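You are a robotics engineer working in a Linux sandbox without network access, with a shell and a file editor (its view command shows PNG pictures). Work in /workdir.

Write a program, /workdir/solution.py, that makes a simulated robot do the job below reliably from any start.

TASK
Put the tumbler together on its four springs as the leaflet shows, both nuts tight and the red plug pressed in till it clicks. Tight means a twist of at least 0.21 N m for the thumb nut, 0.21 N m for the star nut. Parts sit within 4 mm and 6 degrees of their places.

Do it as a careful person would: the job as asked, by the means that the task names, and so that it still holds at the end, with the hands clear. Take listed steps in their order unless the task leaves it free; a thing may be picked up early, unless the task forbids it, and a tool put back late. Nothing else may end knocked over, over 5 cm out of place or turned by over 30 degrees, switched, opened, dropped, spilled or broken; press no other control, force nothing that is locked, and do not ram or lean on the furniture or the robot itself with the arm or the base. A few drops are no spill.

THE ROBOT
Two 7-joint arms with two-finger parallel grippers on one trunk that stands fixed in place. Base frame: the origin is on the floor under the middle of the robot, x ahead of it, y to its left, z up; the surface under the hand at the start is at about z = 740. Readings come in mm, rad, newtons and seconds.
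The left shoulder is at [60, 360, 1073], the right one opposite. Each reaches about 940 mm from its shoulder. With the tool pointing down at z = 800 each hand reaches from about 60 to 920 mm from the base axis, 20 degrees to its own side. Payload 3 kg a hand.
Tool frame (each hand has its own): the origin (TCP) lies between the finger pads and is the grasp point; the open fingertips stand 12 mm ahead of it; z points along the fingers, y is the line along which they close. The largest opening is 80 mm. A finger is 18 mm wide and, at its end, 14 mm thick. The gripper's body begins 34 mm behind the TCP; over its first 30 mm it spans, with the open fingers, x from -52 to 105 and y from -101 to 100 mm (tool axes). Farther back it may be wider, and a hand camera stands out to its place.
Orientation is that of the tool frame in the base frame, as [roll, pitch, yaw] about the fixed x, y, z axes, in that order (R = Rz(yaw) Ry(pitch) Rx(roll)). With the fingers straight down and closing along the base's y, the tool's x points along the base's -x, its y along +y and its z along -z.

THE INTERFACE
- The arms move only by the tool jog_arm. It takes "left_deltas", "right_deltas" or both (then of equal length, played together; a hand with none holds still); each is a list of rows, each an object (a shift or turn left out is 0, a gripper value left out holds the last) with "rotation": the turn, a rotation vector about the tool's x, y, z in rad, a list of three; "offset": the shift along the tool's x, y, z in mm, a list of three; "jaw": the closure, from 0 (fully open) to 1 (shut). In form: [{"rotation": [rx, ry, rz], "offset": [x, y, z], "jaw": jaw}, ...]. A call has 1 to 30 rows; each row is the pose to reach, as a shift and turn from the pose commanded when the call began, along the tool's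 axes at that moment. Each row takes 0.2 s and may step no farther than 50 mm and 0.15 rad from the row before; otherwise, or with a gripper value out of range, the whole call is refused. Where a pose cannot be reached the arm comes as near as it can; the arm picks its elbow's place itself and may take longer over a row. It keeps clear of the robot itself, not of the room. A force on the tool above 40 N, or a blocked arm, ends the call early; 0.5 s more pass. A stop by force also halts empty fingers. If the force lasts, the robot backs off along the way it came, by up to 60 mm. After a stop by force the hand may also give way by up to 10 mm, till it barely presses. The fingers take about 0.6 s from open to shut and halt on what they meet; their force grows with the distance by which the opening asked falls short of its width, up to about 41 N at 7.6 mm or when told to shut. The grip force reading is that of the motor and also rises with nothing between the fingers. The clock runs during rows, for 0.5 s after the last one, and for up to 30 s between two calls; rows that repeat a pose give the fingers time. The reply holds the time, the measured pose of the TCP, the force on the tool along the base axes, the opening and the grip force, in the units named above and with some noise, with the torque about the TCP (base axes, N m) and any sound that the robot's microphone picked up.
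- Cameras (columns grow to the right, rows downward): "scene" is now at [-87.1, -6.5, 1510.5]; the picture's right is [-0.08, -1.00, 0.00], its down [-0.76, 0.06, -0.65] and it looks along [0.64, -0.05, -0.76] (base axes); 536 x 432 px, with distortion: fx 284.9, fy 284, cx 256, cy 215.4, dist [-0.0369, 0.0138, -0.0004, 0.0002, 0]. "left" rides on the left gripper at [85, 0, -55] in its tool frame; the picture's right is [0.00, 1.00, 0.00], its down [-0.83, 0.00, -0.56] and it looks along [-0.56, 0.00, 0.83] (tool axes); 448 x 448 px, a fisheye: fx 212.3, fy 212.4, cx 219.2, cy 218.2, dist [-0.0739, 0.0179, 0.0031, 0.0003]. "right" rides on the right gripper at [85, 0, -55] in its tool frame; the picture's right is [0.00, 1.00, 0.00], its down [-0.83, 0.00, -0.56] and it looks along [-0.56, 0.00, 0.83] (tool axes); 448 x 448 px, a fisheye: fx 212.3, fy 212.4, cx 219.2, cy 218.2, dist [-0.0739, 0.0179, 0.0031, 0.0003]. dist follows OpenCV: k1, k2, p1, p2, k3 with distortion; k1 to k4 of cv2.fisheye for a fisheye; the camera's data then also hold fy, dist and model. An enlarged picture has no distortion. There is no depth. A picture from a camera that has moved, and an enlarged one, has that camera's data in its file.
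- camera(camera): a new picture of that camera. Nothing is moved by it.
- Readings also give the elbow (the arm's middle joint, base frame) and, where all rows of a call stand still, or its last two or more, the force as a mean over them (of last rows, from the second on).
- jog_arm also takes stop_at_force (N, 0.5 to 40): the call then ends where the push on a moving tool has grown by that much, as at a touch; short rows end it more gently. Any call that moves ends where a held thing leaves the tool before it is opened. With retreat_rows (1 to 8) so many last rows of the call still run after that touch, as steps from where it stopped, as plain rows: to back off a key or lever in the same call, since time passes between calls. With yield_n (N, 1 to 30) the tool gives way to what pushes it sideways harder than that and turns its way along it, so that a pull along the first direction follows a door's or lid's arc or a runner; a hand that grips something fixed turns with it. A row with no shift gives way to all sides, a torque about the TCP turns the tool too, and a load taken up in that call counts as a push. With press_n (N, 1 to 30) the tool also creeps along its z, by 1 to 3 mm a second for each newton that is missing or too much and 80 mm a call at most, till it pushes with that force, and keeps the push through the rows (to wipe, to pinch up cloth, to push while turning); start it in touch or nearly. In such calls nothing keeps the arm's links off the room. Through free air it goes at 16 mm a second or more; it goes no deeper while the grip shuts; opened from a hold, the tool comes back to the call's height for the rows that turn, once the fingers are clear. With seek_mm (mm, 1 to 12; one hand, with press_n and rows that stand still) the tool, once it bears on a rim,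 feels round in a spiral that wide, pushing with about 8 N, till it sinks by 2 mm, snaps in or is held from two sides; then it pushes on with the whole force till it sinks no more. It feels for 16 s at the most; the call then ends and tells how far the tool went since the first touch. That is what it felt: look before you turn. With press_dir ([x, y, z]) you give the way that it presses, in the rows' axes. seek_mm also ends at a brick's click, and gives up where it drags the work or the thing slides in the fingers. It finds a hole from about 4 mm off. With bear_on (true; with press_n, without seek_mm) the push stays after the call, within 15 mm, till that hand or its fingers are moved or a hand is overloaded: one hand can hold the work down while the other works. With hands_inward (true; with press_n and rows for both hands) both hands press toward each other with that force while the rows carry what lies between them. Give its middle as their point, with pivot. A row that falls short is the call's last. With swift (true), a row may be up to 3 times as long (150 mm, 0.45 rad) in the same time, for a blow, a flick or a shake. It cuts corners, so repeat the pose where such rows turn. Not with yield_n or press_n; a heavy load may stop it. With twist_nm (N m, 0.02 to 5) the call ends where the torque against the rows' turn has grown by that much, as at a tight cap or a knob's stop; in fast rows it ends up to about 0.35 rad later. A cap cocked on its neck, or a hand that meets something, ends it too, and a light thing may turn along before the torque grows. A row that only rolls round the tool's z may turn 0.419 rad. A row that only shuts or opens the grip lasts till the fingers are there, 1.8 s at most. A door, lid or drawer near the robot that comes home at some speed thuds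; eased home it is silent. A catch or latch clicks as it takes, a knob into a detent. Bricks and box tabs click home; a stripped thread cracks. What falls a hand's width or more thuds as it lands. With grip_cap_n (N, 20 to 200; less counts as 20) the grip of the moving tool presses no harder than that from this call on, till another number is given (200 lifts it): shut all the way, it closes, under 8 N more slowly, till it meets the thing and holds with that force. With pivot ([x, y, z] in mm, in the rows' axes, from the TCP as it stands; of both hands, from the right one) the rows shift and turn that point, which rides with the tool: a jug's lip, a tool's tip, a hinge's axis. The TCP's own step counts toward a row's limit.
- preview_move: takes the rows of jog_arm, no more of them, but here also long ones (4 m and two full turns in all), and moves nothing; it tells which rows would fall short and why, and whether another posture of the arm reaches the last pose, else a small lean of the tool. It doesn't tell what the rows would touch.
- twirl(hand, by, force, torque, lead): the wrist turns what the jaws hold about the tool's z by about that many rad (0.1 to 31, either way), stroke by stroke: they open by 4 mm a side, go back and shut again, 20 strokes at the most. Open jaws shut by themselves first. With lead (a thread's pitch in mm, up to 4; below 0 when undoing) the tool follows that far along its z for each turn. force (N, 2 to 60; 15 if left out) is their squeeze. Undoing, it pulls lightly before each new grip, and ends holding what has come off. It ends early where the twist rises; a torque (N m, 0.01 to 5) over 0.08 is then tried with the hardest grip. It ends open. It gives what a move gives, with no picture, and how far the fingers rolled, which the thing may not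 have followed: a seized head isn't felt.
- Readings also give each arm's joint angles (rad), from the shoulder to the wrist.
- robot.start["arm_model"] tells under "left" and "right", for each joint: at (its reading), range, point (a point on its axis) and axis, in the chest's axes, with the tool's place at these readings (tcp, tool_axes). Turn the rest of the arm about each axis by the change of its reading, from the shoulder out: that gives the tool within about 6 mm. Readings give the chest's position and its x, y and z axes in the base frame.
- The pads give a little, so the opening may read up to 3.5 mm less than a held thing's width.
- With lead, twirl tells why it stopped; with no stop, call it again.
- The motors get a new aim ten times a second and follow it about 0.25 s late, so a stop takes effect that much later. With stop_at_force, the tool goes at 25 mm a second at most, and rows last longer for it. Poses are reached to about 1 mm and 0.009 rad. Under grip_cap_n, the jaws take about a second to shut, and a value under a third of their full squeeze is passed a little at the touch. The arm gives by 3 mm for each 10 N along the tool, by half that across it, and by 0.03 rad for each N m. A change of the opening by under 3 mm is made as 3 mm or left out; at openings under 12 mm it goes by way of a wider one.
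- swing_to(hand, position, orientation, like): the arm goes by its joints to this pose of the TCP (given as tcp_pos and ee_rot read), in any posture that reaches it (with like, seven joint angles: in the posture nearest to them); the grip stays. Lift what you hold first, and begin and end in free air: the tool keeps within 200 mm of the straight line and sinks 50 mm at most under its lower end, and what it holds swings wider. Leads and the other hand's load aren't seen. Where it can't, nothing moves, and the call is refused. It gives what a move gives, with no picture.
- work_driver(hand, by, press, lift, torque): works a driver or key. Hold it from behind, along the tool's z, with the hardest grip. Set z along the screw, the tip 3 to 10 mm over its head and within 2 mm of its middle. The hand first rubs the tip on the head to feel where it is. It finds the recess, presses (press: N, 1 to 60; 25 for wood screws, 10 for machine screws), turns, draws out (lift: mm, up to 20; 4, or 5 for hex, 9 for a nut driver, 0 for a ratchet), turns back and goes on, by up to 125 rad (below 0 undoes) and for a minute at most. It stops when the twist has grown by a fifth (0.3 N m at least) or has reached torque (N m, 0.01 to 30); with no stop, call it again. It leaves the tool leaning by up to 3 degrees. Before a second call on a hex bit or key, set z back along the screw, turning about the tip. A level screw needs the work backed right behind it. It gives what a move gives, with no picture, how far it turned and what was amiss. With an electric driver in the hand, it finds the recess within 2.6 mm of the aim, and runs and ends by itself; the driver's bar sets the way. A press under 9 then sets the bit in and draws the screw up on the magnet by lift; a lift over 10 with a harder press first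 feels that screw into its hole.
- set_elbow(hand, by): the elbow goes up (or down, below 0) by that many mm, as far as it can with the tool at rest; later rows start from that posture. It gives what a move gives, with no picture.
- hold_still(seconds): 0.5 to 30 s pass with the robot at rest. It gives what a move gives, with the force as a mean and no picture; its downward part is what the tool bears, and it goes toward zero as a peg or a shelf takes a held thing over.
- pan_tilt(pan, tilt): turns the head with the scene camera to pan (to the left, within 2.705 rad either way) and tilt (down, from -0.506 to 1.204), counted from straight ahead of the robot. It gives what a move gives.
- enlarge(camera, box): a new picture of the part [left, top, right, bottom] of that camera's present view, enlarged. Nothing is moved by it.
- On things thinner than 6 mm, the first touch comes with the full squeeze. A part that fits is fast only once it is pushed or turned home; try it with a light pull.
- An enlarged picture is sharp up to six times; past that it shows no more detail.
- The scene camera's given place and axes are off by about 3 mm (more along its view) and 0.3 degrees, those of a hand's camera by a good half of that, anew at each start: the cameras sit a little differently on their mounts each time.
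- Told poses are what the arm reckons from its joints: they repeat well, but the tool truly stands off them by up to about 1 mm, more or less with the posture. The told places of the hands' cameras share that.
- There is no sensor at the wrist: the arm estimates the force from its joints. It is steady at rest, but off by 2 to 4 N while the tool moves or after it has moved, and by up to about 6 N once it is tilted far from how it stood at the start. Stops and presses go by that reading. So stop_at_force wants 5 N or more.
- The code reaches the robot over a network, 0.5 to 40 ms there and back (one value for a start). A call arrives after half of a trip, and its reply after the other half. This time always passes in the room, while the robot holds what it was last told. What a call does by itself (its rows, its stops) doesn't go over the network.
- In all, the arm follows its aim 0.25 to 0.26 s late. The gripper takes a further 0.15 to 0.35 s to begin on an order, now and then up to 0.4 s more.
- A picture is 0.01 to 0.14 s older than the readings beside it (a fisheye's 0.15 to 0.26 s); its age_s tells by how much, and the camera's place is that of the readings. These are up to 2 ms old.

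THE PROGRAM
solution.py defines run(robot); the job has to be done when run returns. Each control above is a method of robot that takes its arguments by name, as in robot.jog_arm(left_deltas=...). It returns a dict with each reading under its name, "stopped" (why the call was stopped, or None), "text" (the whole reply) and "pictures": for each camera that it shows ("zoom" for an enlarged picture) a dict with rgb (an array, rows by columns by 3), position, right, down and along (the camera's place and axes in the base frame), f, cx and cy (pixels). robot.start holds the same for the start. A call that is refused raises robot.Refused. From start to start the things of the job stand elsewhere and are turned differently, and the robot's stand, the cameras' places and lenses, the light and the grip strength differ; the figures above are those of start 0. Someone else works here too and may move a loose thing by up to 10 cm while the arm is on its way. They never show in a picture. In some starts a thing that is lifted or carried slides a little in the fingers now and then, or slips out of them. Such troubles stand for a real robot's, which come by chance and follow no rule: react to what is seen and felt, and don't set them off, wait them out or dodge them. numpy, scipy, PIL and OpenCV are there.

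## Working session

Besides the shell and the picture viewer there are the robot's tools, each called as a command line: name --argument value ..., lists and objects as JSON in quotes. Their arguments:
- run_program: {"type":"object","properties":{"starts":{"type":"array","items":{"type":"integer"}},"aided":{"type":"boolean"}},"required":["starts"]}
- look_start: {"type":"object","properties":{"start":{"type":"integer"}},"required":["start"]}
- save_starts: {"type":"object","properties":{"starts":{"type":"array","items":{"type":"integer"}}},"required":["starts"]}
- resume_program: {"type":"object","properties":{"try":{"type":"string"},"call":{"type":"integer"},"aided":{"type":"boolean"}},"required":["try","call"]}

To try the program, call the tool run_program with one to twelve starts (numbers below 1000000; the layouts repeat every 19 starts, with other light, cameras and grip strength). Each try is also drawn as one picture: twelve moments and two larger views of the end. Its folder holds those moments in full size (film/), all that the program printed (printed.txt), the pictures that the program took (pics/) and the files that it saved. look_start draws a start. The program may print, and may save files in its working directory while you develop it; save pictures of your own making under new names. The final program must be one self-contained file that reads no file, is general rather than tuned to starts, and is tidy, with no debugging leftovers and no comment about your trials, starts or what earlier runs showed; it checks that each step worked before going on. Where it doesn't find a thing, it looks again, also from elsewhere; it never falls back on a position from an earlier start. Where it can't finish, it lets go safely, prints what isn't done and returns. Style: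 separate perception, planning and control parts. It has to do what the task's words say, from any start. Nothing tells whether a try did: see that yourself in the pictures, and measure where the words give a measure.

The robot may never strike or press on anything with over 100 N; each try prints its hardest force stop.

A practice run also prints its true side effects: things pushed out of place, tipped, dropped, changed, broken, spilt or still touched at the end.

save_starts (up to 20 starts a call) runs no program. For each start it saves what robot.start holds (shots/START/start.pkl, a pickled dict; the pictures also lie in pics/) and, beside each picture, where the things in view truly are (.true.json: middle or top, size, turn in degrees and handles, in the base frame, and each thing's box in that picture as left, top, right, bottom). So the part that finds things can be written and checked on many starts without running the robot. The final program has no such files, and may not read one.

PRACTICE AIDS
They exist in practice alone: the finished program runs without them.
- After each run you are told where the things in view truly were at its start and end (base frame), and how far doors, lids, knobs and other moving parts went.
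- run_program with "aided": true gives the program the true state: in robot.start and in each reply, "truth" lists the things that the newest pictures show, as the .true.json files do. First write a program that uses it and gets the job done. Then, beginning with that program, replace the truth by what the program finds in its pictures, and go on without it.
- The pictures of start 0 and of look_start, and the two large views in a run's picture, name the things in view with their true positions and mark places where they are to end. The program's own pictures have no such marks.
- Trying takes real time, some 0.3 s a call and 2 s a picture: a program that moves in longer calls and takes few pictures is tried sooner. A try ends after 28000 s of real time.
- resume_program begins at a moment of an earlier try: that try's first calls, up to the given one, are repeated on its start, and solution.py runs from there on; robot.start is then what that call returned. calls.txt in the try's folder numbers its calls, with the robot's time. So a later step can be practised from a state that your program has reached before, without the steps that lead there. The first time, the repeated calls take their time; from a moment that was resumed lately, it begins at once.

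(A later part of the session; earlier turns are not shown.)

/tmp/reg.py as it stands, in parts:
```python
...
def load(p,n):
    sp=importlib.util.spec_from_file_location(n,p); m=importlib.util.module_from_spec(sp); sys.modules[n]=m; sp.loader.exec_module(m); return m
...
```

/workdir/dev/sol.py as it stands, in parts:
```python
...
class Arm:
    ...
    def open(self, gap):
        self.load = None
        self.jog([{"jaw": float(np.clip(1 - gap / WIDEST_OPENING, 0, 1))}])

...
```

View /tmp/v.png

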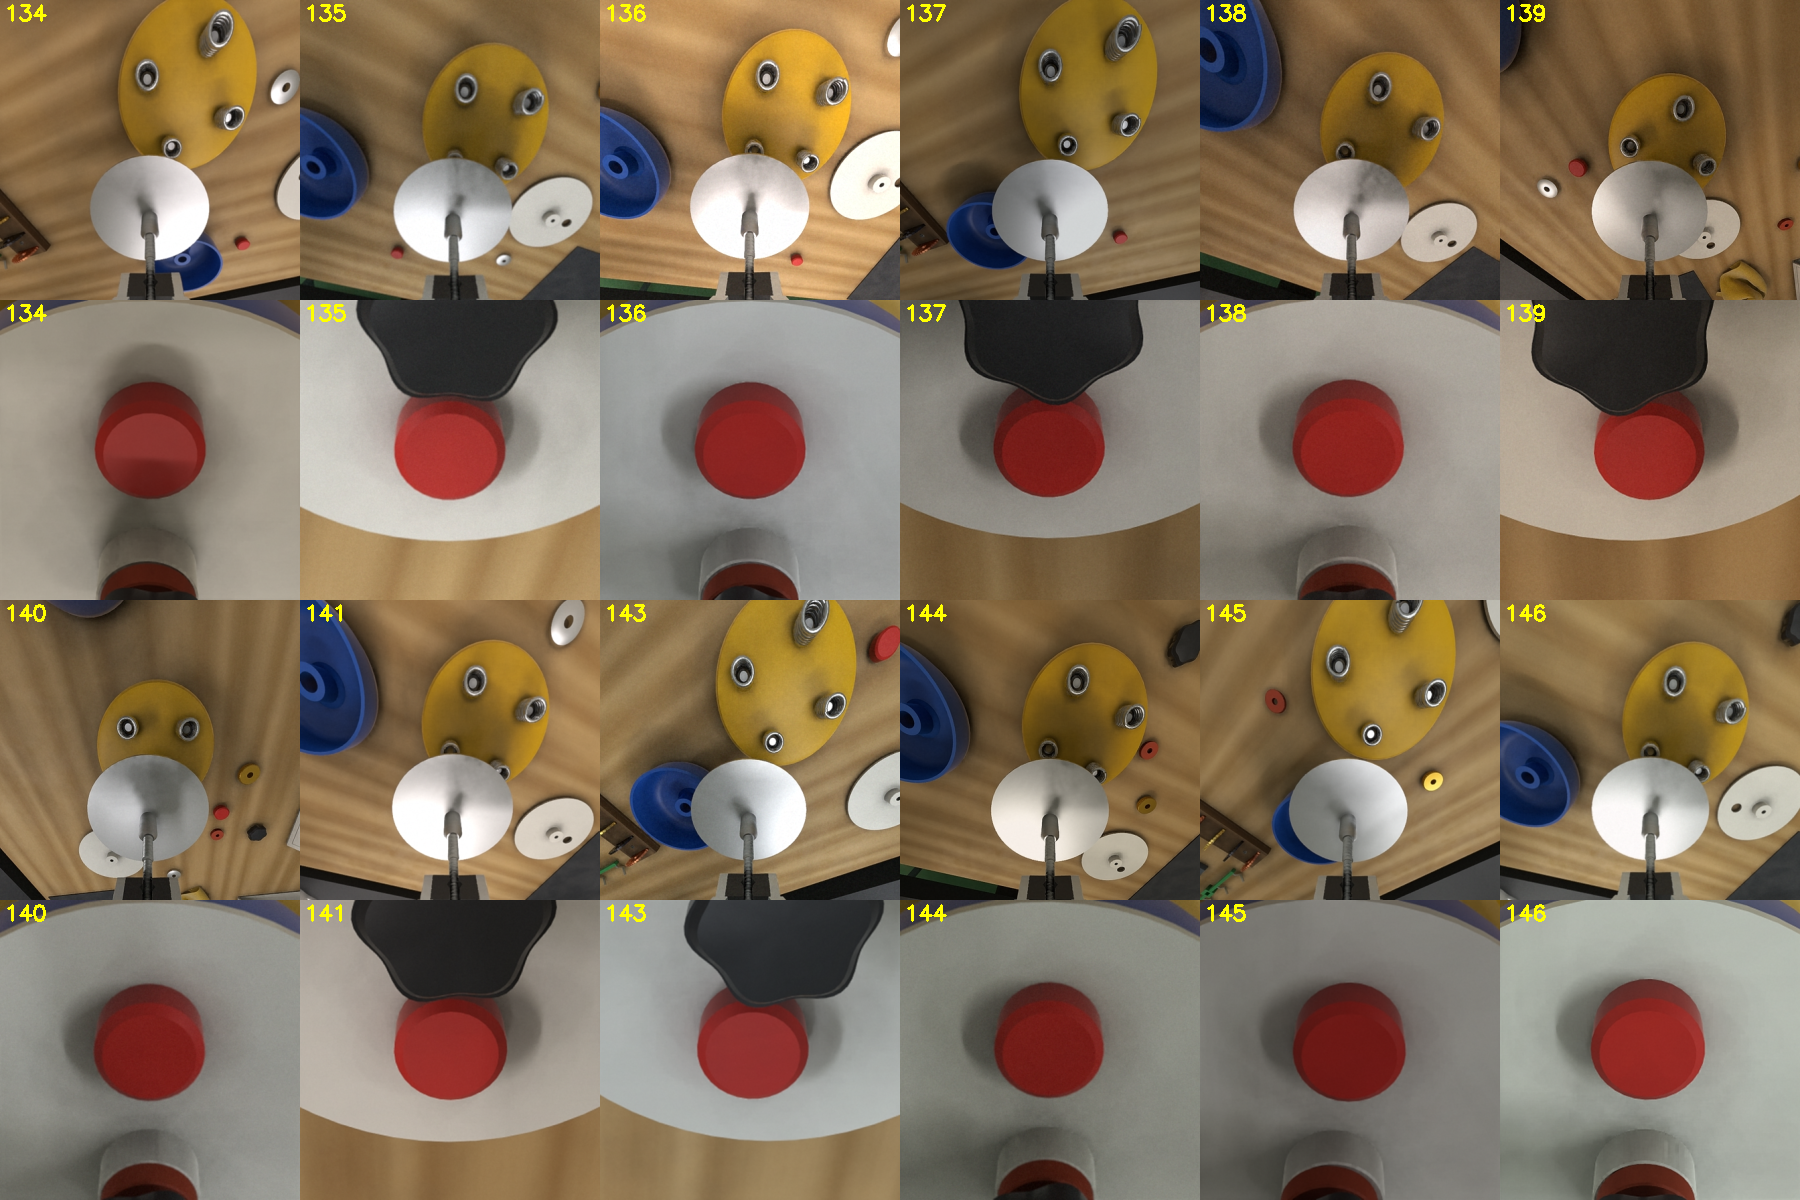

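run_program --starts '[147,148,149,150,151,152,180,153,154,155,156,157]'

```text
start 147: the program ran to its end; ended at 1462 s after 739 calls; force stops 0; side effects: none; picture: runs/050_start147/film.png
truly, at the start (base frame, mm): tumbler base middle [584.0, -42.0, 776.0], turned -88.0 degrees; coil spring middle [463.0, -15.0, 755.0], turned -38.0 degrees; coil spring middle [652.0, -152.0, 755.0], turned -42.0 degrees; coil spring middle [401.0, -83.0, 755.0], turned 159.0 degrees; coil spring middle [747.0, -75.0, 755.0], turned -108.0 degrees; shaker plate middle [704.0, 167.0, 796.0], turned -109.0 degrees; tumbler bowl middle [442.0, 172.0, 770.0], turned 153.0 degrees; clamp washer middle [698.0, -29.0, 744.0], turned -179.0 degrees; tumbler lid middle [380.0, -205.0, 751.0], turned 94.0 degrees; rubber washer middle [791.0, -282.0, 744.0], turned -166.0 degrees; thumb nut middle [571.0, -153.0, 747.0], turned 152.0 degrees; star nut middle [755.0, -362.0, 749.0], turned 171.0 degrees; filler plug middle [718.0, -250.0, 749.0], turned 154.0 degrees; gold fan pendant middle [685.0, 325.0, 770.0], turned -90.0 degrees; black fan pendant middle [649.0, 325.0, 770.0], turned -90.0 degrees; eye nut middle [750.0, 295.0, 764.0], turned -90.0 degrees
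truly, at the end (base frame, mm): tumbler base middle [584.0, -42.0, 776.0], turned -89.0 degrees; coil spring middle [613.0, -12.0, 815.0], turned -157.0 degrees; coil spring middle [554.0, -12.0, 815.0], turned -68.0 degrees; coil spring middle [614.0, -71.0, 815.0], turned 158.0 degrees; coil spring middle [554.0, -72.0, 815.0], turned -122.0 degrees; shaker plate middle [584.0, -42.0, 877.0], turned 90.0 degrees; tumbler bowl middle [583.0, -42.0, 865.0], turned 74.0 degrees; clamp washer middle [584.0, -42.0, 874.0], turned -94.0 degrees; tumbler lid middle [584.0, -42.0, 901.0], turned -88.0 degrees; rubber washer middle [584.0, -42.0, 917.0], turned 83.0 degrees; thumb nut middle [584.0, -42.0, 886.0], turned 166.0 degrees; star nut middle [584.0, -42.0, 930.0], turned 96.0 degrees; filler plug middle [585.0, -82.0, 902.0], turned 166.0 degrees; rack foot middle [605.0, 530.0, 859.0], turned -90.0 degrees; hook bar middle [497.0, 530.0, 748.0], turned -90.0 degrees; cloth middle [596.0, -467.0, 756.0], its own corners [[549.0, -560.0, 752.0], [600.0, -549.0, 755.0], [592.0, -360.0, 741.0], [530.0, -453.0, 741.0]], 28% lying open
The tumbler is put together.

start 148: the program ran to its end; ended at 1472 s after 749 calls; force stops 0; side effects: none; picture: runs/050_start148/film.png
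truly, at the start (base frame, mm): tumbler base middle [580.0, -130.0, 776.0], turned -87.0 degrees; coil spring middle [713.0, -157.0, 755.0], turned 40.0 degrees; coil spring middle [588.0, -29.0, 755.0], turned -2.0 degrees; coil spring middle [693.0, -261.0, 755.0], turned 34.0 degrees; coil spring middle [756.0, -121.0, 755.0], turned -25.0 degrees; shaker plate middle [715.0, 40.0, 796.0], turned -94.0 degrees; tumbler bowl middle [464.0, 73.0, 770.0], turned -74.0 degrees; clamp washer middle [837.0, -428.0, 744.0], turned -129.0 degrees; tumbler lid middle [575.0, -331.0, 751.0], turned -98.0 degrees; rubber washer middle [433.0, -167.0, 744.0], turned 51.0 degrees; thumb nut middle [704.0, -309.0, 747.0], turned -4.0 degrees; star nut middle [739.0, -378.0, 749.0], turned 114.0 degrees; filler plug middle [728.0, -73.0, 749.0], turned -147.0 degrees; copper fan pendant middle [505.0, 225.0, 770.0], turned -90.0 degrees; black fan pendant middle [541.0, 225.0, 770.0], turned -90.0 degrees; gold fan pendant middle [577.0, 225.0, 770.0], turned -90.0 degrees
truly, at the end (base frame, mm): tumbler base middle [580.0, -130.0, 776.0], turned -87.0 degrees; coil spring middle [609.0, -99.0, 815.0], turned 3.0 degrees; coil spring middle [549.0, -101.0, 815.0], turned 138.0 degrees; coil spring middle [611.0, -158.0, 815.0], turned -137.0 degrees; coil spring middle [552.0, -161.0, 815.0], turned -22.0 degrees; shaker plate middle [579.0, -130.0, 877.0], turned 2.0 degrees; tumbler bowl middle [580.0, -131.0, 865.0], turned -131.0 degrees; clamp washer middle [580.0, -130.0, 874.0], turned -142.0 degrees; tumbler lid middle [580.0, -130.0, 901.0], turned -86.0 degrees; rubber washer middle [580.0, -130.0, 917.0], turned -108.0 degrees; thumb nut middle [579.0, -130.0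, 886.0], turned -28.0 degrees; star nut middle [579.0, -130.0, 930.0], turned 99.0 degrees; filler plug middle [583.0, -170.0, 902.0], turned 138.0 degrees; cloth middle [596.0, -567.0, 756.0], its own corners [[549.0, -660.0, 752.0], [600.0, -649.0, 755.0], [592.0, -460.0, 741.0], [530.0, -553.0, 741.0]], 28% lying open; rack foot middle [605.0, 430.0, 859.0], turned -90.0 degrees; hook bar middle [497.0, 430.0, 748.0], turned -90.0 degrees
The tumbler is put together.

start 149: the program ran to its end; ended at 1630 s after 830 calls; force stops 0; side effects: none; picture: runs/050_start149/film.png
truly, at the start (base frame, mm): tumbler base middle [594.0, -102.0, 776.0], turned 87.0 degrees; coil spring middle [550.0, 76.0, 755.0], turned -138.0 degrees; coil spring middle [633.0, 200.0, 755.0], turned 13.0 degrees; coil spring middle [705.0, -221.0, 755.0], turned 150.0 degrees; coil spring middle [691.0, -278.0, 755.0], turned -20.0 degrees; shaker plate middle [709.0, 59.0, 796.0], turned 171.0 degrees; tumbler bowl middle [430.0, 112.0, 770.0], turned -67.0 degrees; clamp washer middle [427.0, -69.0, 744.0], turned 139.0 degrees; tumbler lid middle [469.0, -283.0, 751.0], turned -100.0 degrees; rubber washer middle [753.0, -96.0, 744.0], turned 156.0 degrees; thumb nut middle [748.0, -283.0, 747.0], turned -155.0 degrees; star nut middle [781.0, -363.0, 749.0], turned 115.0 degrees; filler plug middle [477.0, -130.0, 749.0], turned 82.0 degrees; black fan pendant middle [541.0, 275.0, 770.0], turned -90.0 degrees; gold fan pendant middle [577.0, 275.0, 770.0], turned -90.0 degrees; copper fan pendant middle [505.0, 275.0, 770.0], turned -90.0 degrees
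truly, at the end (base frame, mm): tumbler base middle [594.0, -102.0, 776.0], turned 86.0 degrees; coil spring middle [626.0, -75.0, 815.0], turned 152.0 degrees; shaker plate middle [594.0, -102.0, 877.0], turned -96.0 degrees; tumbler bowl middle [594.0, -101.0, 865.0], turned -143.0 degrees; clamp washer middle [594.0, -101.0, 874.0], turned -108.0 degrees; tumbler lid middle [595.0, -101.0, 901.0], turned 86.0 degrees; rubber washer middle [594.0, -102.0, 917.0], turned -143.0 degrees; thumb nut middle [594.0, -102.0, 886.0], turned 68.0 degrees; star nut middle [594.0, -102.0, 930.0], turned -45.0 degrees; filler plug middle [597.0, -61.0, 902.0], turned 8.0 degrees; cloth middle [596.0, -517.0, 756.0], its own corners [[550.0, -610.0, 752.0], [600.0, -599.0, 755.0], [592.0, -410.0, 741.0], [530.0, -503.0, 741.0]], 28% lying open; rack foot middle [605.0, 480.0, 859.0], turned -90.0 degrees; hook bar middle [497.0, 480.0, 748.0], turned -90.0 degrees; leaflet middle [819.0, -670.0, 873.0], turned -90.0 degrees; hook bar middle [711.0, 480.0, 748.0], turned -90.0 degrees; hook bar middle [774.0, 480.0, 748.0], turned -90.0 degrees
While trying to fit the thumb nut: the fingers missed the thumb nut.
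The tumbler is put together.

start 150: the program ran to its end; ended at 1610 s after 815 calls; force stops 0; side effects: none; picture: runs/050_start150/film.png
truly, at the start (base frame, mm): tumbler base middle [597.0, -19.0, 776.0], turned -94.0 degrees; coil spring middle [764.0, -194.0, 755.0], turned 114.0 degrees; coil spring middle [598.0, -158.0, 755.0], turned -165.0 degrees; coil spring middle [377.0, -94.0, 755.0], turned 132.0 degrees; coil spring middle [725.0, -19.0, 755.0], turned 41.0 degrees; shaker plate middle [642.0, 156.0, 796.0], turned 170.0 degrees; tumbler bowl middle [367.0, 131.0, 770.0], turned -109.0 degrees; clamp washer middle [713.0, -350.0, 744.0], turned 60.0 degrees; tumbler lid middle [393.0, -239.0, 751.0], turned -173.0 degrees; rubber washer middle [768.0, -46.0, 744.0], turned 96.0 degrees; thumb nut middle [443.0, -48.0, 747.0], turned 41.0 degrees; star nut middle [592.0, -256.0, 749.0], turned -90.0 degrees; filler plug middle [725.0, -132.0, 749.0], turned -91.0 degrees; black fan pendant middle [541.0, 325.0, 770.0], turned -90.0 degrees; gold fan pendant middle [577.0, 325.0, 770.0], turned -90.0 degrees; copper fan pendant middle [505.0, 325.0, 770.0], turned -90.0 degrees
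truly, at the end (base frame, mm): tumbler base middle [597.0, -19.0, 776.0], turned -94.0 degrees; coil spring middle [628.0, 9.0, 815.0], turned -74.0 degrees; shaker plate middle [596.0, -19.0, 877.0], turned 86.0 degrees; tumbler bowl middle [596.0, -19.0, 865.0], turned -144.0 degrees; clamp washer middle [596.0, -20.0, 874.0], turned 24.0 degrees; tumbler lid middle [596.0, -19.0, 901.0], turned -93.0 degrees; rubber washer middle [596.0, -19.0, 917.0], turned 112.0 degrees; star nut middle [596.0, -19.0, 930.0], turned -87.0 degrees; filler plug middle [594.0, -59.0, 902.0], turned 6.0 degrees; rack foot middle [605.0, 530.0, 859.0], turned -90.0 degrees; hook bar middle [497.0, 530.0, 748.0], turned -90.0 degrees; cloth middle [596.0, -467.0, 756.0], its own corners [[550.0, -560.0, 752.0], [600.0, -549.0, 755.0], [592.0, -360.0, 741.0], [530.0, -453.0, 741.0]], 28% lying open; leaflet middle [819.0, -620.0, 873.0], turned -90.0 degrees; hook bar middle [711.0, 530.0, 748.0], turned -90.0 degrees; gold fan pendant middle [577.0, 325.0, 770.0], turned -90.0 degrees; black fan pendant middle [541.0, 325.0, 770.0], turned -90.0 degrees
While trying to fit the spring: the spring slipped out of the fingers.
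While trying to fit the thumb nut: the thumb nut slipped out of the fingers.
The tumbler is put together.

start 151: the program ran to its end; ended at 1571 s after 767 calls; force stops 0; side effects: none; picture: runs/050_start151/film.png
truly, at the start (base frame, mm): tumbler base middle [591.0, 45.0, 776.0], turned 158.0 degrees; coil spring middle [685.0, -88.0, 755.0], turned 49.0 degrees; coil spring middle [727.0, -97.0, 755.0], turned 91.0 degrees; coil spring middle [748.0, -15.0, 755.0], turned 138.0 degrees; coil spring middle [565.0, 221.0, 755.0], turned 162.0 degrees; shaker plate middle [680.0, 254.0, 796.0], turned -79.0 degrees; tumbler bowl middle [457.0, 270.0, 770.0], turned 3.0 degrees; clamp washer middle [369.0, -12.0, 744.0], turned -166.0 degrees; tumbler lid middle [519.0, -147.0, 751.0], turned -2.0 degrees; rubber washer middle [639.0, -141.0, 744.0], turned -9.0 degrees; thumb nut middle [461.0, -3.0, 747.0], turned 19.0 degrees; star nut middle [753.0, -202.0, 749.0], turned 13.0 degrees; filler plug middle [415.0, 120.0, 749.0], turned 53.0 degrees; copper fan pendant middle [505.0, 425.0, 770.0], turned -90.0 degrees; black fan pendant middle [541.0, 425.0, 770.0], turned -90.0 degrees; gold fan pendant middle [577.0, 425.0, 770.0], turned -90.0 degrees
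truly, at the end (base frame, mm): tumbler base middle [591.0, 45.0, 776.0], turned 157.0 degrees; coil spring middle [607.0, 5.0, 815.0], turned -110.0 degrees; coil spring middle [553.0, 28.0, 815.0], turned -91.0 degrees; shaker plate middle [592.0, 44.0, 877.0], turned -112.0 degrees; tumbler bowl middle [591.0, 45.0, 865.0], turned -110.0 degrees; clamp washer middle [591.0, 44.0, 874.0], turned -68.0 degrees; tumbler lid middle [592.0, 44.0, 901.0], turned 158.0 degrees; rubber washer middle [592.0, 44.0, 917.0], turned 7.0 degrees; thumb nut middle [592.0, 44.0, 886.0], turned 136.0 degrees; star nut middle [592.0, 44.0, 930.0], turned -154.0 degrees; filler plug middle [555.0, 59.0, 902.0], turned -39.0 degrees; rack foot middle [605.0, 630.0, 859.0], turned -90.0 degrees; gold fan pendant middle [577.0, 425.0, 770.0], turned -90.0 degrees; black fan pendant middle [541.0, 425.0, 770.0], turned -90.0 degrees; copper fan pendant middle [613.0, 425.0, 770.0], turned -90.0 degrees; hook bar middle [497.0, 630.0, 748.0], turned -90.0 degrees
While trying to fit the spring: the spring slipped out of the fingers.
While trying to fit the lid: the lid is not where it was seen.
The tumbler is put together.

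start 152: the program ran to its end; ended at 1641 s after 854 calls; force stops 0; side effects: none; picture: runs/050_start152/film.png
truly, at the start (base frame, mm): tumbler base middle [539.0, -16.0, 776.0], turned -107.0 degrees; coil spring middle [377.0, 72.0, 755.0], turned 113.0 degrees; coil spring middle [346.0, -108.0, 755.0], turned 156.0 degrees; coil spring middle [669.0, -228.0, 755.0], turned 125.0 degrees; coil spring middle [641.0, -326.0, 755.0], turned -132.0 degrees; shaker plate middle [708.0, 68.0, 796.0], turned -100.0 degrees; tumbler bowl middle [555.0, 165.0, 770.0], turned -90.0 degrees; clamp washer middle [664.0, -106.0, 744.0], turned -64.0 degrees; tumbler lid middle [559.0, -217.0, 751.0], turned 179.0 degrees; rubber washer middle [730.0, -86.0, 744.0], turned -168.0 degrees; thumb nut middle [671.0, -167.0, 747.0], turned 42.0 degrees; star nut middle [768.0, -335.0, 749.0], turned -111.0 degrees; filler plug middle [405.0, -178.0, 749.0], turned 134.0 degrees; black fan pendant middle [649.0, 325.0, 770.0], turned -90.0 degrees; copper fan pendant middle [613.0, 325.0, 770.0], turned -90.0 degrees; gold fan pendant middle [685.0, 325.0, 770.0], turned -90.0 degrees
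truly, at the end (base frame, mm): tumbler base middle [539.0, -16.0, 776.0], turned -107.0 degrees; coil spring middle [576.0, 4.0, 815.0], turned 4.0 degrees; shaker plate middle [538.0, -16.0, 877.0], turned -107.0 degrees; tumbler bowl middle [539.0, -16.0, 865.0], turned 131.0 degrees; tumbler lid middle [539.0, -16.0, 901.0], turned -107.0 degrees; rubber washer middle [538.0, -17.0, 917.0], turned -174.0 degrees; star nut middle [538.0, -16.0, 930.0], turned 63.0 degrees; filler plug middle [527.0, -55.0, 902.0], turned -132.0 degrees; rack foot middle [605.0, 530.0, 859.0], turned -90.0 degrees; hook bar middle [497.0, 530.0, 748.0], turned -90.0 degrees; cloth middle [596.0, -467.0, 756.0], its own corners [[549.0, -560.0, 752.0], [600.0, -549.0, 755.0], [592.0, -360.0, 741.0], [530.0, -453.0, 741.0]], 28% lying open; leaflet middle [819.0, -620.0, 873.0], turned -90.0 degrees; hook bar middle [711.0, 530.0, 748.0], turned -90.0 degrees; gold fan pendant middle [577.0, 325.0, 770.0], turned -90.0 degrees; black fan pendant middle [541.0, 325.0, 770.0], turned -90.0 degrees; copper fan pendant middle [613.0, 325.0, 770.0], turned -90.0 degrees
While trying to fit the lid: the lid slipped out of the fingers.
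While trying to fit the star nut: the fingers missed the star nut.
The tumbler is put together.

start 180: the program ran to its end; ended at 1910 s after 1028 calls; force stops 0; side effects: none; picture: runs/050_start180/film.png
truly, at the start (base frame, mm): tumbler base middle [590.0, -75.0, 776.0], turned -90.0 degrees; coil spring middle [720.0, -76.0, 755.0], turned -61.0 degrees; coil spring middle [705.0, -20.0, 755.0], turned 106.0 degrees; coil spring middle [489.0, -130.0, 755.0], turned 156.0 degrees; coil spring middle [708.0, -271.0, 755.0], turned -16.0 degrees; shaker plate middle [707.0, 104.0, 796.0], turned -85.0 degrees; tumbler bowl middle [479.0, 131.0, 770.0], turned 154.0 degrees; clamp washer middle [745.0, -215.0, 744.0], turned -96.0 degrees; tumbler lid middle [375.0, -257.0, 751.0], turned -106.0 degrees; rubber washer middle [556.0, -243.0, 744.0], turned -83.0 degrees; thumb nut middle [615.0, -256.0, 747.0], turned 10.0 degrees; star nut middle [801.0, -423.0, 749.0], turned -6.0 degrees; filler plug middle [759.0, -359.0, 749.0], turned 178.0 degrees; gold fan pendant middle [685.0, 275.0, 770.0], turned -90.0 degrees; black fan pendant middle [649.0, 275.0, 770.0], turned -90.0 degrees; eye nut middle [750.0, 245.0, 764.0], turned -90.0 degrees
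truly, at the end (base frame, mm): tumbler base middle [590.0, -75.0, 776.0], turned -90.0 degrees; coil spring middle [620.0, -46.0, 815.0], turned 20.0 degrees; shaker plate middle [590.0, -75.0, 877.0], turned -2.0 degrees; tumbler bowl middle [589.0, -75.0, 865.0], turned 73.0 degrees; tumbler lid middle [590.0, -75.0, 901.0], turned -90.0 degrees; rubber washer middle [590.0, -75.0, 917.0], turned -98.0 degrees; star nut middle [590.0, -75.0, 930.0], turned -41.0 degrees; filler plug middle [591.0, -116.0, 903.0], turned -165.0 degrees; cloth middle [596.0, -517.0, 756.0], its own corners [[550.0, -610.0, 752.0], [600.0, -599.0, 755.0], [592.0, -410.0, 741.0], [530.0, -503.0, 741.0]], 28% lying open; rack foot middle [605.0, 480.0, 859.0], turned -90.0 degrees; hook bar middle [497.0, 480.0, 748.0], turned -90.0 degrees; leaflet middle [819.0, -670.0, 873.0], turned -90.0 degrees; hook bar middle [711.0, 480.0, 748.0], turned -90.0 degrees; hook bar middle [774.0, 480.0, 748.0], turned -90.0 degrees; gold fan pendant middle [577.0, 275.0, 770.0], turned -90.0 degrees; black fan pendant middle [541.0, 275.0, 770.0], turned -90.0 degrees
While trying to fit the thumb nut: the thumb nut slipped out of the fingers.
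While trying to fit the plug: the plug slipped out of the fingers.
While trying to fit the plug: the plug is not to be seen.
While trying to fit the plug: the plug is not to be seen.
While trying to fit the plug: the plug is not to be seen.
While trying to fit the plug: the plug is not to be seen.
While trying to fit the plug: the plug is not to be seen.
While trying to fit the plug: the plug is not to be seen.
While trying to fit the plug: the plug is not to be seen.
While trying to fit the plug: the plug is not to be seen.
While trying to fit the plug: the plug is not to be seen.
Stopped: could not fit the plug. Not fitted: plug.

start 153: the program ran to its end; ended at 1748 s after 872 calls; force stops 0; side effects: none; picture: runs/050_start153/film.png
truly, at the start (base frame, mm): tumbler base middle [629.0, -15.0, 776.0], turned 5.0 degrees; coil spring middle [701.0, -129.0, 755.0], turned -19.0 degrees; coil spring middle [753.0, -59.0, 755.0], turned -151.0 degrees; coil spring middle [753.0, 9.0, 755.0], turned -33.0 degrees; coil spring middle [724.0, -299.0, 755.0], turned -88.0 degrees; shaker plate middle [711.0, 166.0, 796.0], turned -98.0 degrees; tumbler bowl middle [389.0, 43.0, 770.0], turned 99.0 degrees; clamp washer middle [600.0, -140.0, 744.0], turned 7.0 degrees; tumbler lid middle [452.0, -211.0, 751.0], turned 55.0 degrees; rubber washer middle [896.0, -277.0, 744.0], turned -27.0 degrees; thumb nut middle [724.0, -188.0, 747.0], turned -67.0 degrees; star nut middle [634.0, -248.0, 749.0], turned 50.0 degrees; filler plug middle [366.0, -79.0, 749.0], turned -21.0 degrees; black fan pendant middle [649.0, 325.0, 770.0], turned -90.0 degrees; copper fan pendant middle [613.0, 325.0, 770.0], turned -90.0 degrees; gold fan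 pendant middle [685.0, 325.0, 770.0], turned -90.0 degrees
truly, at the end (base frame, mm): tumbler base middle [629.0, -15.0, 776.0], turned 5.0 degrees; coil spring middle [597.0, 13.0, 815.0], turned -43.0 degrees; coil spring middle [602.0, -46.0, 815.0], turned -167.0 degrees; coil spring middle [661.0, -42.0, 815.0], turned -18.0 degrees; coil spring middle [656.0, 17.0, 815.0], turned -38.0 degrees; shaker plate middle [629.0, -14.0, 877.0], turned -177.0 degrees; tumbler bowl middle [630.0, -14.0, 865.0], turned 61.0 degrees; clamp washer middle [630.0, -14.0, 874.0], turned -140.0 degrees; tumbler lid middle [629.0, -14.0, 901.0], turned 5.0 degrees; rubber washer middle [629.0, -14.0, 917.0], turned 18.0 degrees; thumb nut middle [629.0, -14.0, 886.0], turned -115.0 degrees; star nut middle [629.0, -14.0, 930.0], turned 13.0 degrees; filler plug middle [668.0, -11.0, 902.0], turned 136.0 degrees; rack foot middle [605.0, 530.0, 859.0], turned -90.0 degrees; hook bar middle [497.0, 530.0, 748.0], turned -90.0 degrees; cloth middle [596.0, -467.0, 756.0], its own corners [[550.0, -560.0, 752.0], [600.0, -549.0, 755.0], [592.0, -360.0, 741.0], [530.0, -453.0, 741.0]], 28% lying open
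While trying to fit the spring: the spring slipped out of the fingers.
While trying to fit the spring: the spring slipped out of the fingers.
While trying to fit the spring: the fingers missed the spring.
The tumbler is put together.

start 154: the program ran to its end; ended at 1800 s after 886 calls; force stops 0; side effects: none; picture: runs/050_start154/film.png
truly, at the start (base frame, mm): tumbler base middle [734.0, 64.0, 776.0], turned -78.0 degrees; coil spring middle [532.0, 112.0, 755.0], turned -140.0 degrees; coil spring middle [780.0, -67.0, 755.0], turned 85.0 degrees; coil spring middle [854.0, 81.0, 755.0], turned -39.0 degrees; coil spring middle [616.0, 103.0, 755.0], turned -2.0 degrees; shaker plate middle [792.0, 300.0, 796.0], turned 87.0 degrees; tumbler bowl middle [616.0, 263.0, 770.0], turned -35.0 degrees; clamp washer middle [528.0, -96.0, 744.0], turned 93.0 degrees; tumbler lid middle [655.0, -115.0, 751.0], turned -90.0 degrees; rubber washer middle [823.0, -183.0, 744.0], turned 13.0 degrees; thumb nut middle [832.0, -69.0, 747.0], turned -102.0 degrees; star nut middle [770.0, -248.0, 749.0], turned 49.0 degrees; filler plug middle [474.0, 129.0, 749.0], turned 171.0 degrees; copper fan pendant middle [605.0, 425.0, 770.0], turned -90.0 degrees; black fan pendant middle [641.0, 425.0, 770.0], turned -90.0 degrees; gold fan pendant middle [677.0, 425.0, 770.0], turned -90.0 degrees
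truly, at the end (base frame, mm): tumbler base middle [734.0, 64.0, 776.0], turned -78.0 degrees; coil spring middle [769.0, 40.0, 815.0], turned 145.0 degrees; coil spring middle [699.0, 87.0, 815.0], turned 55.0 degrees; coil spring middle [710.0, 29.0, 815.0], turned -147.0 degrees; coil spring middle [757.0, 98.0, 815.0], turned -101.0 degrees; shaker plate middle [734.0, 63.0, 877.0], turned 100.0 degrees; tumbler bowl middle [734.0, 64.0, 865.0], turned -86.0 degrees; clamp washer middle [735.0, 64.0, 874.0], turned 28.0 degrees; tumbler lid middle [734.0, 63.0, 901.0], turned -78.0 degrees; rubber washer middle [734.0, 63.0, 917.0], turned 24.0 degrees; thumb nut middle [734.0, 63.0, 886.0], turned 126.0 degrees; star nut middle [734.0, 63.0, 930.0], turned 16.0 degrees; filler plug middle [743.0, 24.0, 902.0], turned -107.0 degrees; copper fan pendant middle [605.0, 425.0, 770.0], turned -90.0 degrees; hook bar middle [597.0, 630.0, 748.0], turned -90.0 degrees; black fan pendant middle [641.0, 425.0, 770.0], turned -90.0 degrees
While trying to fit the spring: the fingers missed the spring.
The tumbler is put together.

start 155: the program ran to its end; ended at 1590 s after 784 calls; force stops 0; side effects: none; picture: runs/050_start155/film.png
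truly, at the start (base frame, mm): tumbler base middle [690.0, 25.0, 776.0], turned -90.0 degrees; coil spring middle [554.0, 99.0, 755.0], turned -77.0 degrees; coil spring middle [842.0, -135.0, 755.0], turned 112.0 degrees; coil spring middle [765.0, -336.0, 755.0], turned -118.0 degrees; coil spring middle [854.0, 78.0, 755.0], turned -30.0 degrees; shaker plate middle [802.0, 195.0, 796.0], turned -86.0 degrees; tumbler bowl middle [602.0, 237.0, 770.0], turned -171.0 degrees; clamp washer middle [788.0, -87.0, 744.0], turned 164.0 degrees; tumbler lid middle [638.0, -151.0, 751.0], turned -81.0 degrees; rubber washer middle [834.0, -182.0, 744.0], turned 152.0 degrees; thumb nut middle [837.0, 25.0, 747.0], turned 168.0 degrees; star nut middle [765.0, -214.0, 749.0], turned -149.0 degrees; filler plug middle [449.0, -81.0, 749.0], turned -44.0 degrees; copper fan pendant middle [605.0, 375.0, 770.0], turned -90.0 degrees; cloth middle [696.0, -417.0, 756.0], its own corners [[649.0, -510.0, 752.0], [700.0, -499.0, 755.0], [692.0, -310.0, 741.0], [630.0, -403.0, 741.0]], 28% lying open; black fan pendant middle [641.0, 375.0, 770.0], turned -90.0 degrees
truly, at the end (base frame, mm): tumbler base middle [690.0, 25.0, 776.0], turned -90.0 degrees; coil spring middle [719.0, -5.0, 815.0], turned 157.0 degrees; coil spring middle [661.0, 55.0, 815.0], turned 10.0 degrees; coil spring middle [720.0, 54.0, 815.0], turned 132.0 degrees; coil spring middle [660.0, -4.0, 815.0], turned 112.0 degrees; shaker plate middle [690.0, 25.0, 877.0], turned -2.0 degrees; tumbler bowl middle [690.0, 26.0, 865.0], turned 115.0 degrees; clamp washer middle [690.0, 25.0, 874.0], turned -47.0 degrees; tumbler lid middle [690.0, 25.0, 901.0], turned -91.0 degrees; rubber washer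 middle [690.0, 25.0, 917.0], turned -158.0 degrees; thumb nut middle [690.0, 25.0, 886.0], turned 161.0 degrees; star nut middle [690.0, 25.0, 930.0], turned 145.0 degrees; filler plug middle [690.0, -15.0, 902.0], turned -74.0 degrees; hook bar middle [597.0, 580.0, 748.0], turned -90.0 degrees; rack foot middle [705.0, 580.0, 859.0], turned -90.0 degrees; copper fan pendant middle [605.0, 375.0, 770.0], turned -90.0 degrees
The tumbler is put together.

start 156: the program ran to its end; ended at 1384 s after 686 calls; force stops 0; side effects: none; picture: runs/050_start156/film.png
truly, at the start (base frame, mm): tumbler base middle [612.0, -7.0, 776.0], turned 87.0 degrees; coil spring middle [434.0, -60.0, 755.0], turned 134.0 degrees; coil spring middle [535.0, -120.0, 755.0], turned 90.0 degrees; coil spring middle [662.0, -119.0, 755.0], turned -47.0 degrees; coil spring middle [762.0, -32.0, 755.0], turned -88.0 degrees; shaker plate middle [715.0, 153.0, 796.0], turned -87.0 degrees; tumbler bowl middle [491.0, 181.0, 770.0], turned -16.0 degrees; clamp washer middle [716.0, -170.0, 744.0], turned -143.0 degrees; tumbler lid middle [581.0, -248.0, 751.0], turned -175.0 degrees; rubber washer middle [801.0, -339.0, 744.0], turned -13.0 degrees; thumb nut middle [698.0, -292.0, 747.0], turned -81.0 degrees; star nut middle [847.0, -279.0, 749.0], turned 154.0 degrees; filler plug middle [381.0, -30.0, 749.0], turned 80.0 degrees; black fan pendant middle [649.0, 325.0, 770.0], turned -90.0 degrees; gold fan pendant middle [685.0, 325.0, 770.0], turned -90.0 degrees; copper fan pendant middle [613.0, 325.0, 770.0], turned -90.0 degrees
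truly, at the end (base frame, mm): tumbler base middle [612.0, -7.0, 776.0], turned 87.0 degrees; coil spring middle [585.0, 25.0, 815.0], turned 153.0 degrees; coil spring middle [580.0, -34.0, 815.0], turned 108.0 degrees; coil spring middle [639.0, -39.0, 815.0], turned 85.0 degrees; coil spring middle [644.0, 20.0, 815.0], turned -137.0 degrees; shaker plate middle [612.0, -7.0, 877.0], turned 174.0 degrees; tumbler bowl middle [612.0, -8.0, 865.0], turned -99.0 degrees; clamp washer middle [612.0, -8.0, 874.0], turned 20.0 degrees; tumbler lid middle [612.0, -7.0, 901.0], turned 85.0 degrees; rubber washer middle [611.0, -7.0, 917.0], turned 8.0 degrees; thumb nut middle [612.0, -7.0, 886.0], turned 174.0 degrees; star nut middle [612.0, -7.0, 930.0], turned -82.0 degrees; filler plug middle [615.0, 33.0, 902.0], turned 136.0 degrees; rack foot middle [605.0, 530.0, 859.0], turned -90.0 degrees; hook bar middle [497.0, 530.0, 748.0], turned -90.0 degrees; cloth middle [596.0, -467.0, 756.0], its own corners [[550.0, -560.0, 752.0], [600.0, -549.0, 755.0], [592.0, -360.0, 741.0], [530.0, -453.0, 741.0]], 28% lying open
The tumbler is put together.

start 157: the program ran to its end; ended at 2051 s after 1058 calls; force stops 0; side effects: none; picture: runs/050_start157/film.png
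truly, at the start (base frame, mm): tumbler base middle [679.0, 74.0, 776.0], turned -91.0 degrees; coil spring middle [846.0, 16.0, 755.0], turned -83.0 degrees; coil spring middle [462.0, 177.0, 755.0], turned -179.0 degrees; coil spring middle [488.0, 57.0, 755.0], turned 16.0 degrees; coil spring middle [793.0, 49.0, 755.0], turned -154.0 degrees; shaker plate middle [800.0, 228.0, 796.0], turned -87.0 degrees; tumbler bowl middle [655.0, 265.0, 770.0], turned -90.0 degrees; clamp washer middle [568.0, -11.0, 744.0], turned 150.0 degrees; tumbler lid middle [598.0, -132.0, 751.0], turned -89.0 degrees; rubber washer middle [751.0, -185.0, 744.0], turned -165.0 degrees; thumb nut middle [551.0, 97.0, 747.0], turned -125.0 degrees; star nut middle [792.0, -264.0, 749.0], turned 179.0 degrees; filler plug middle [799.0, -59.0, 749.0], turned -141.0 degrees; black fan pendant middle [641.0, 425.0, 770.0], turned -90.0 degrees; copper fan pendant middle [605.0, 425.0, 770.0], turned -90.0 degrees; gold fan pendant middle [677.0, 425.0, 770.0], turned -90.0 degrees
truly, at the end (base frame, mm): tumbler base middle [679.0, 74.0, 776.0], turned -91.0 degrees; coil spring middle [710.0, 102.0, 815.0], turned 20.0 degrees; shaker plate middle [679.0, 74.0, 877.0], turned 176.0 degrees; tumbler bowl middle [679.0, 74.0, 865.0], turned 174.0 degrees; tumbler lid middle [680.0, 74.0, 901.0], turned -92.0 degrees; rubber washer middle [679.0, 74.0, 917.0], turned 21.0 degrees; star nut middle [679.0, 74.0, 930.0], turned 180.0 degrees; filler plug middle [679.0, 34.0, 902.0], turned 157.0 degrees; copper fan pendant middle [605.0, 425.0, 770.0], turned -90.0 degrees; hook bar middle [597.0, 630.0, 748.0], turned -90.0 degrees; black fan pendant middle [641.0, 425.0, 770.0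], turned -90.0 degrees; gold fan pendant middle [677.0, 425.0, 770.0], turned -90.0 degrees; rack foot middle [705.0, 630.0, 859.0], turned -90.0 degrees; copper fan pendant middle [713.0, 425.0, 770.0], turned -90.0 degrees; black fan pendant middle [749.0, 425.0, 770.0], turned -90.0 degrees; cloth middle [696.0, -367.0, 756.0], its own corners [[649.0, -460.0, 752.0], [699.0, -450.0, 755.0], [698.0, -254.0, 741.0], [630.0, -353.0, 741.0]], 28% lying open
While trying to fit the plug: the plug slipped out of the fingers.
While trying to fit the plug: the plug is not to be seen.
While trying to fit the plug: the plug is not to be seen.
While trying to fit the plug: the plug is not to be seen.
While trying to fit the plug: the plug is not to be seen.
While trying to fit the plug: the plug slipped out of the fingers.
The tumbler is put together.
```

```bash
cd /workdir; cat > /tmp/pl.py <<'E'
import sys,glob,json
d=f'/workdir/runs/{sys.argv[1]}'
J=sorted(glob.glob(d+'/pics/*.json'),key=lambda f:int(f.split('/')[-1].split('_')[0]))
for f in J[int(sys.argv[2]):int(sys.argv[3])]:
    a=json.load(open(f)); print(f.split('/')[-1],[round(x) for x in a['position']],end=' | ')
print(len(J))
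E
python /tmp/pl.py 050_start180 -62 -36; echo; python /tmp/pl.py 050_start157 -52 1000; echo; sed -n 1,3p runs/050_start180/calls.txt; grep -n "enlarge\|camera" runs/050_start180/calls.txt | tail -52 | head -12; cat runs/050_start180/printed.txt | head -3
```

```text
570_zoom.json [588, -76, 1063] | 577_zoom.json [555, -242, 865] | 583_zoom.json [506, -174, 910] | 597_zoom.json [590, -75, 1049] | 608_zoom.json [566, 5, 1082] | 613_zoom.json [767, -418, 876] | 619_zoom.json [763, -323, 870] | 636_zoom.json [718, -301, 875] | 641_zoom.json [697, -383, 915] | 656_zoom.json [589, -75, 1048] | 704_zoom.json [541, -145, 1099] | 709_zoom.json [587, -75, 1064] | 726_zoom.json [588, -76, 1063] | 742_zoom.json [588, -76, 1064] | 746_zoom.json [757, -361, 875] | 751_zoom.json [729, -441, 915] | 764_zoom.json [590, -115, 1016] | 829_left.json [395, 151, 1126] | 833_left.json [815, 151, 1126] | 840_right.json [395, -231, 1126] | 844_right.json [815, -231, 1125] | 849_zoom.json [590, -77, 1084] | 859_left.json [395, 150, 1126] | 866_left.json [815, 151, 1125] | 872_right.json [394, -231, 1125] | 877_right.json [814, -231, 1124] | 140

708_zoom.json [595, 51, 1098] | 712_zoom.json [677, 72, 1061] | 718_zoom.json [798, -60, 872] | 724_zoom.json [766, -150, 890] | 748_left.json [396, 150, 1126] | 752_left.json [815, 152, 1126] | 759_right.json [394, -231, 1125] | 763_right.json [815, -230, 1125] | 771_zoom.json [682, 75, 1085] | 778_left.json [396, 150, 1125] | 782_left.json [816, 151, 1125] | 788_right.json [393, -230, 1126] | 792_right.json [813, -230, 1125] | 801_zoom.json [682, 76, 1085] | 808_left.json [347, 242, 1125] | 813_left.json [767, 241, 1124] | 820_right.json [343, -141, 1125] | 824_right.json [764, -140, 1126] | 830_zoom.json [682, 75, 1086] | 837_left.json [345, 60, 1126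] | 841_left.json [766, 60, 1126] | 847_right.json [344, -320, 1126] | 851_right.json [764, -320, 1125] | 858_zoom.json [682, 75, 1086] | 865_left.json [396, 151, 1127] | 869_left.json [816, 150, 1126] | 875_right.json [394, -230, 1126] | 879_right.json [814, -230, 1125] | 885_zoom.json [683, 74, 1086] | 891_zoom.json [728, -262, 873] | 896_zoom.json [646, -235, 904] | 899_zoom.json [697, -343, 903] | 904_zoom.json [684, -328, 921] | 942_left.json [295, 310, 1125] | 946_left.json [716, 311, 1126] | 955_right.json [294, -69, 1126] | 959_right.json [715, -72, 1125] | 965_zoom.json [682, 75, 1086] | 972_zoom.json [566, 94, 911] | 977_zoom.json [482, 92, 938] | 981_zoom.json [567, 7, 983] | 987_zoom.json [466, 100, 865] | 1010_zoom.json [523, 120, 877] | 1014_zoom.json [594, 164, 913] | 1019_zoom.json [479, 194, 912] | 1024_zoom.json [479, 194, 910] | 1061_zoom.json [523, -99, 872] | 1065_zoom.json [440, -71, 904] | 1072_zoom.json [491, -180, 903] | 1077_zoom.json [491, -181, 914] | 1087_zoom.json [676, 34, 1012] | 1116_zoom.json [675, -51, 1066] | 132

1 1.2 s jog_arm
2 2.0 s jog_arm
3 2.7 s jog_arm
647:647 1356.4 s enlarge
652:652 1360.5 s enlarge
669:669 1380.1 s enlarge
685:685 1397.9 s enlarge
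689:689 1406.0 s enlarge
694:694 1411.5 s enlarge
706:706 1429.8 s enlarge
770:770 1499.4 s camera
774:774 1507.6 s camera
781:781 1517.8 s camera
785:785 1526.0 s camera
790:790 1532.5 s enlarge
While trying to fit the thumb nut: the thumb nut slipped out of the fingers.
While trying to fit the plug: the plug slipped out of the fingers.
While trying to fit the plug: the plug is not to be seen.
```

```bash
cd /workdir && sed -n 704,768p runs/050_start180/calls.txt | awk '{printf "%s:%s ",$1,$2}'; echo; python - <<'E'
import cv2,numpy as np
def im(d,n): 
    i=cv2.resize(cv2.imread(f'/workdir/runs/{d}/pics/{n}.png'),(440,440)); cv2.putText(i,d[-3:]+' '+n,(4,18),0,.6,(0,255,255),2); return i
a=[im('050_start180',n) for n in ('764_zoom','849_zoom')]+[im('050_start157',n) for n in ('891_zoom','896_zoom')]
b=[im('050_start157',n) for n in ('759_right','763_right','879_right','899_zoom')]
cv2.imwrite('/tmp/v.png',np.vstack([np.hstack(a),np.hstack(b)]))
E
```

```text
704:1428.8 705:1429.8 706:1429.8 707:1430.7 708:1435.2 709:1436.1 710:1436.8 711:1437.9 712:1438.6 713:1439.8 714:1441.5 715:1442.8 716:1443.5 717:1444.3 718:1445.0 719:1445.9 720:1446.6 721:1447.8 722:1449.5 723:1450.8 724:1451.5 725:1452.3 726:1453.0 727:1453.8 728:1454.6 729:1455.7 730:1457.2 731:1458.5 732:1459.2 733:1460.0 734:1460.7 735:1461.5 736:1462.3 737:1463.4 738:1465.1 739:1466.3 740:1467.1 741:1467.9 742:1468.6 743:1469.3 744:1470.0 745:1471.2 746:1471.9 747:1473.0 748:1474.7 749:1476.0 750:1476.8 751:1477.5 752:1478.3 753:1479.1 754:1479.8 755:1481.0 756:1482.9 757:1484.2 758:1485.2 759:1485.9 760:1486.7 761:1488.0 762:1489.5 763:1490.3 764:1493.2 765:1494.0 766:1497.0 767:1497.7 768:1498.4 
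```

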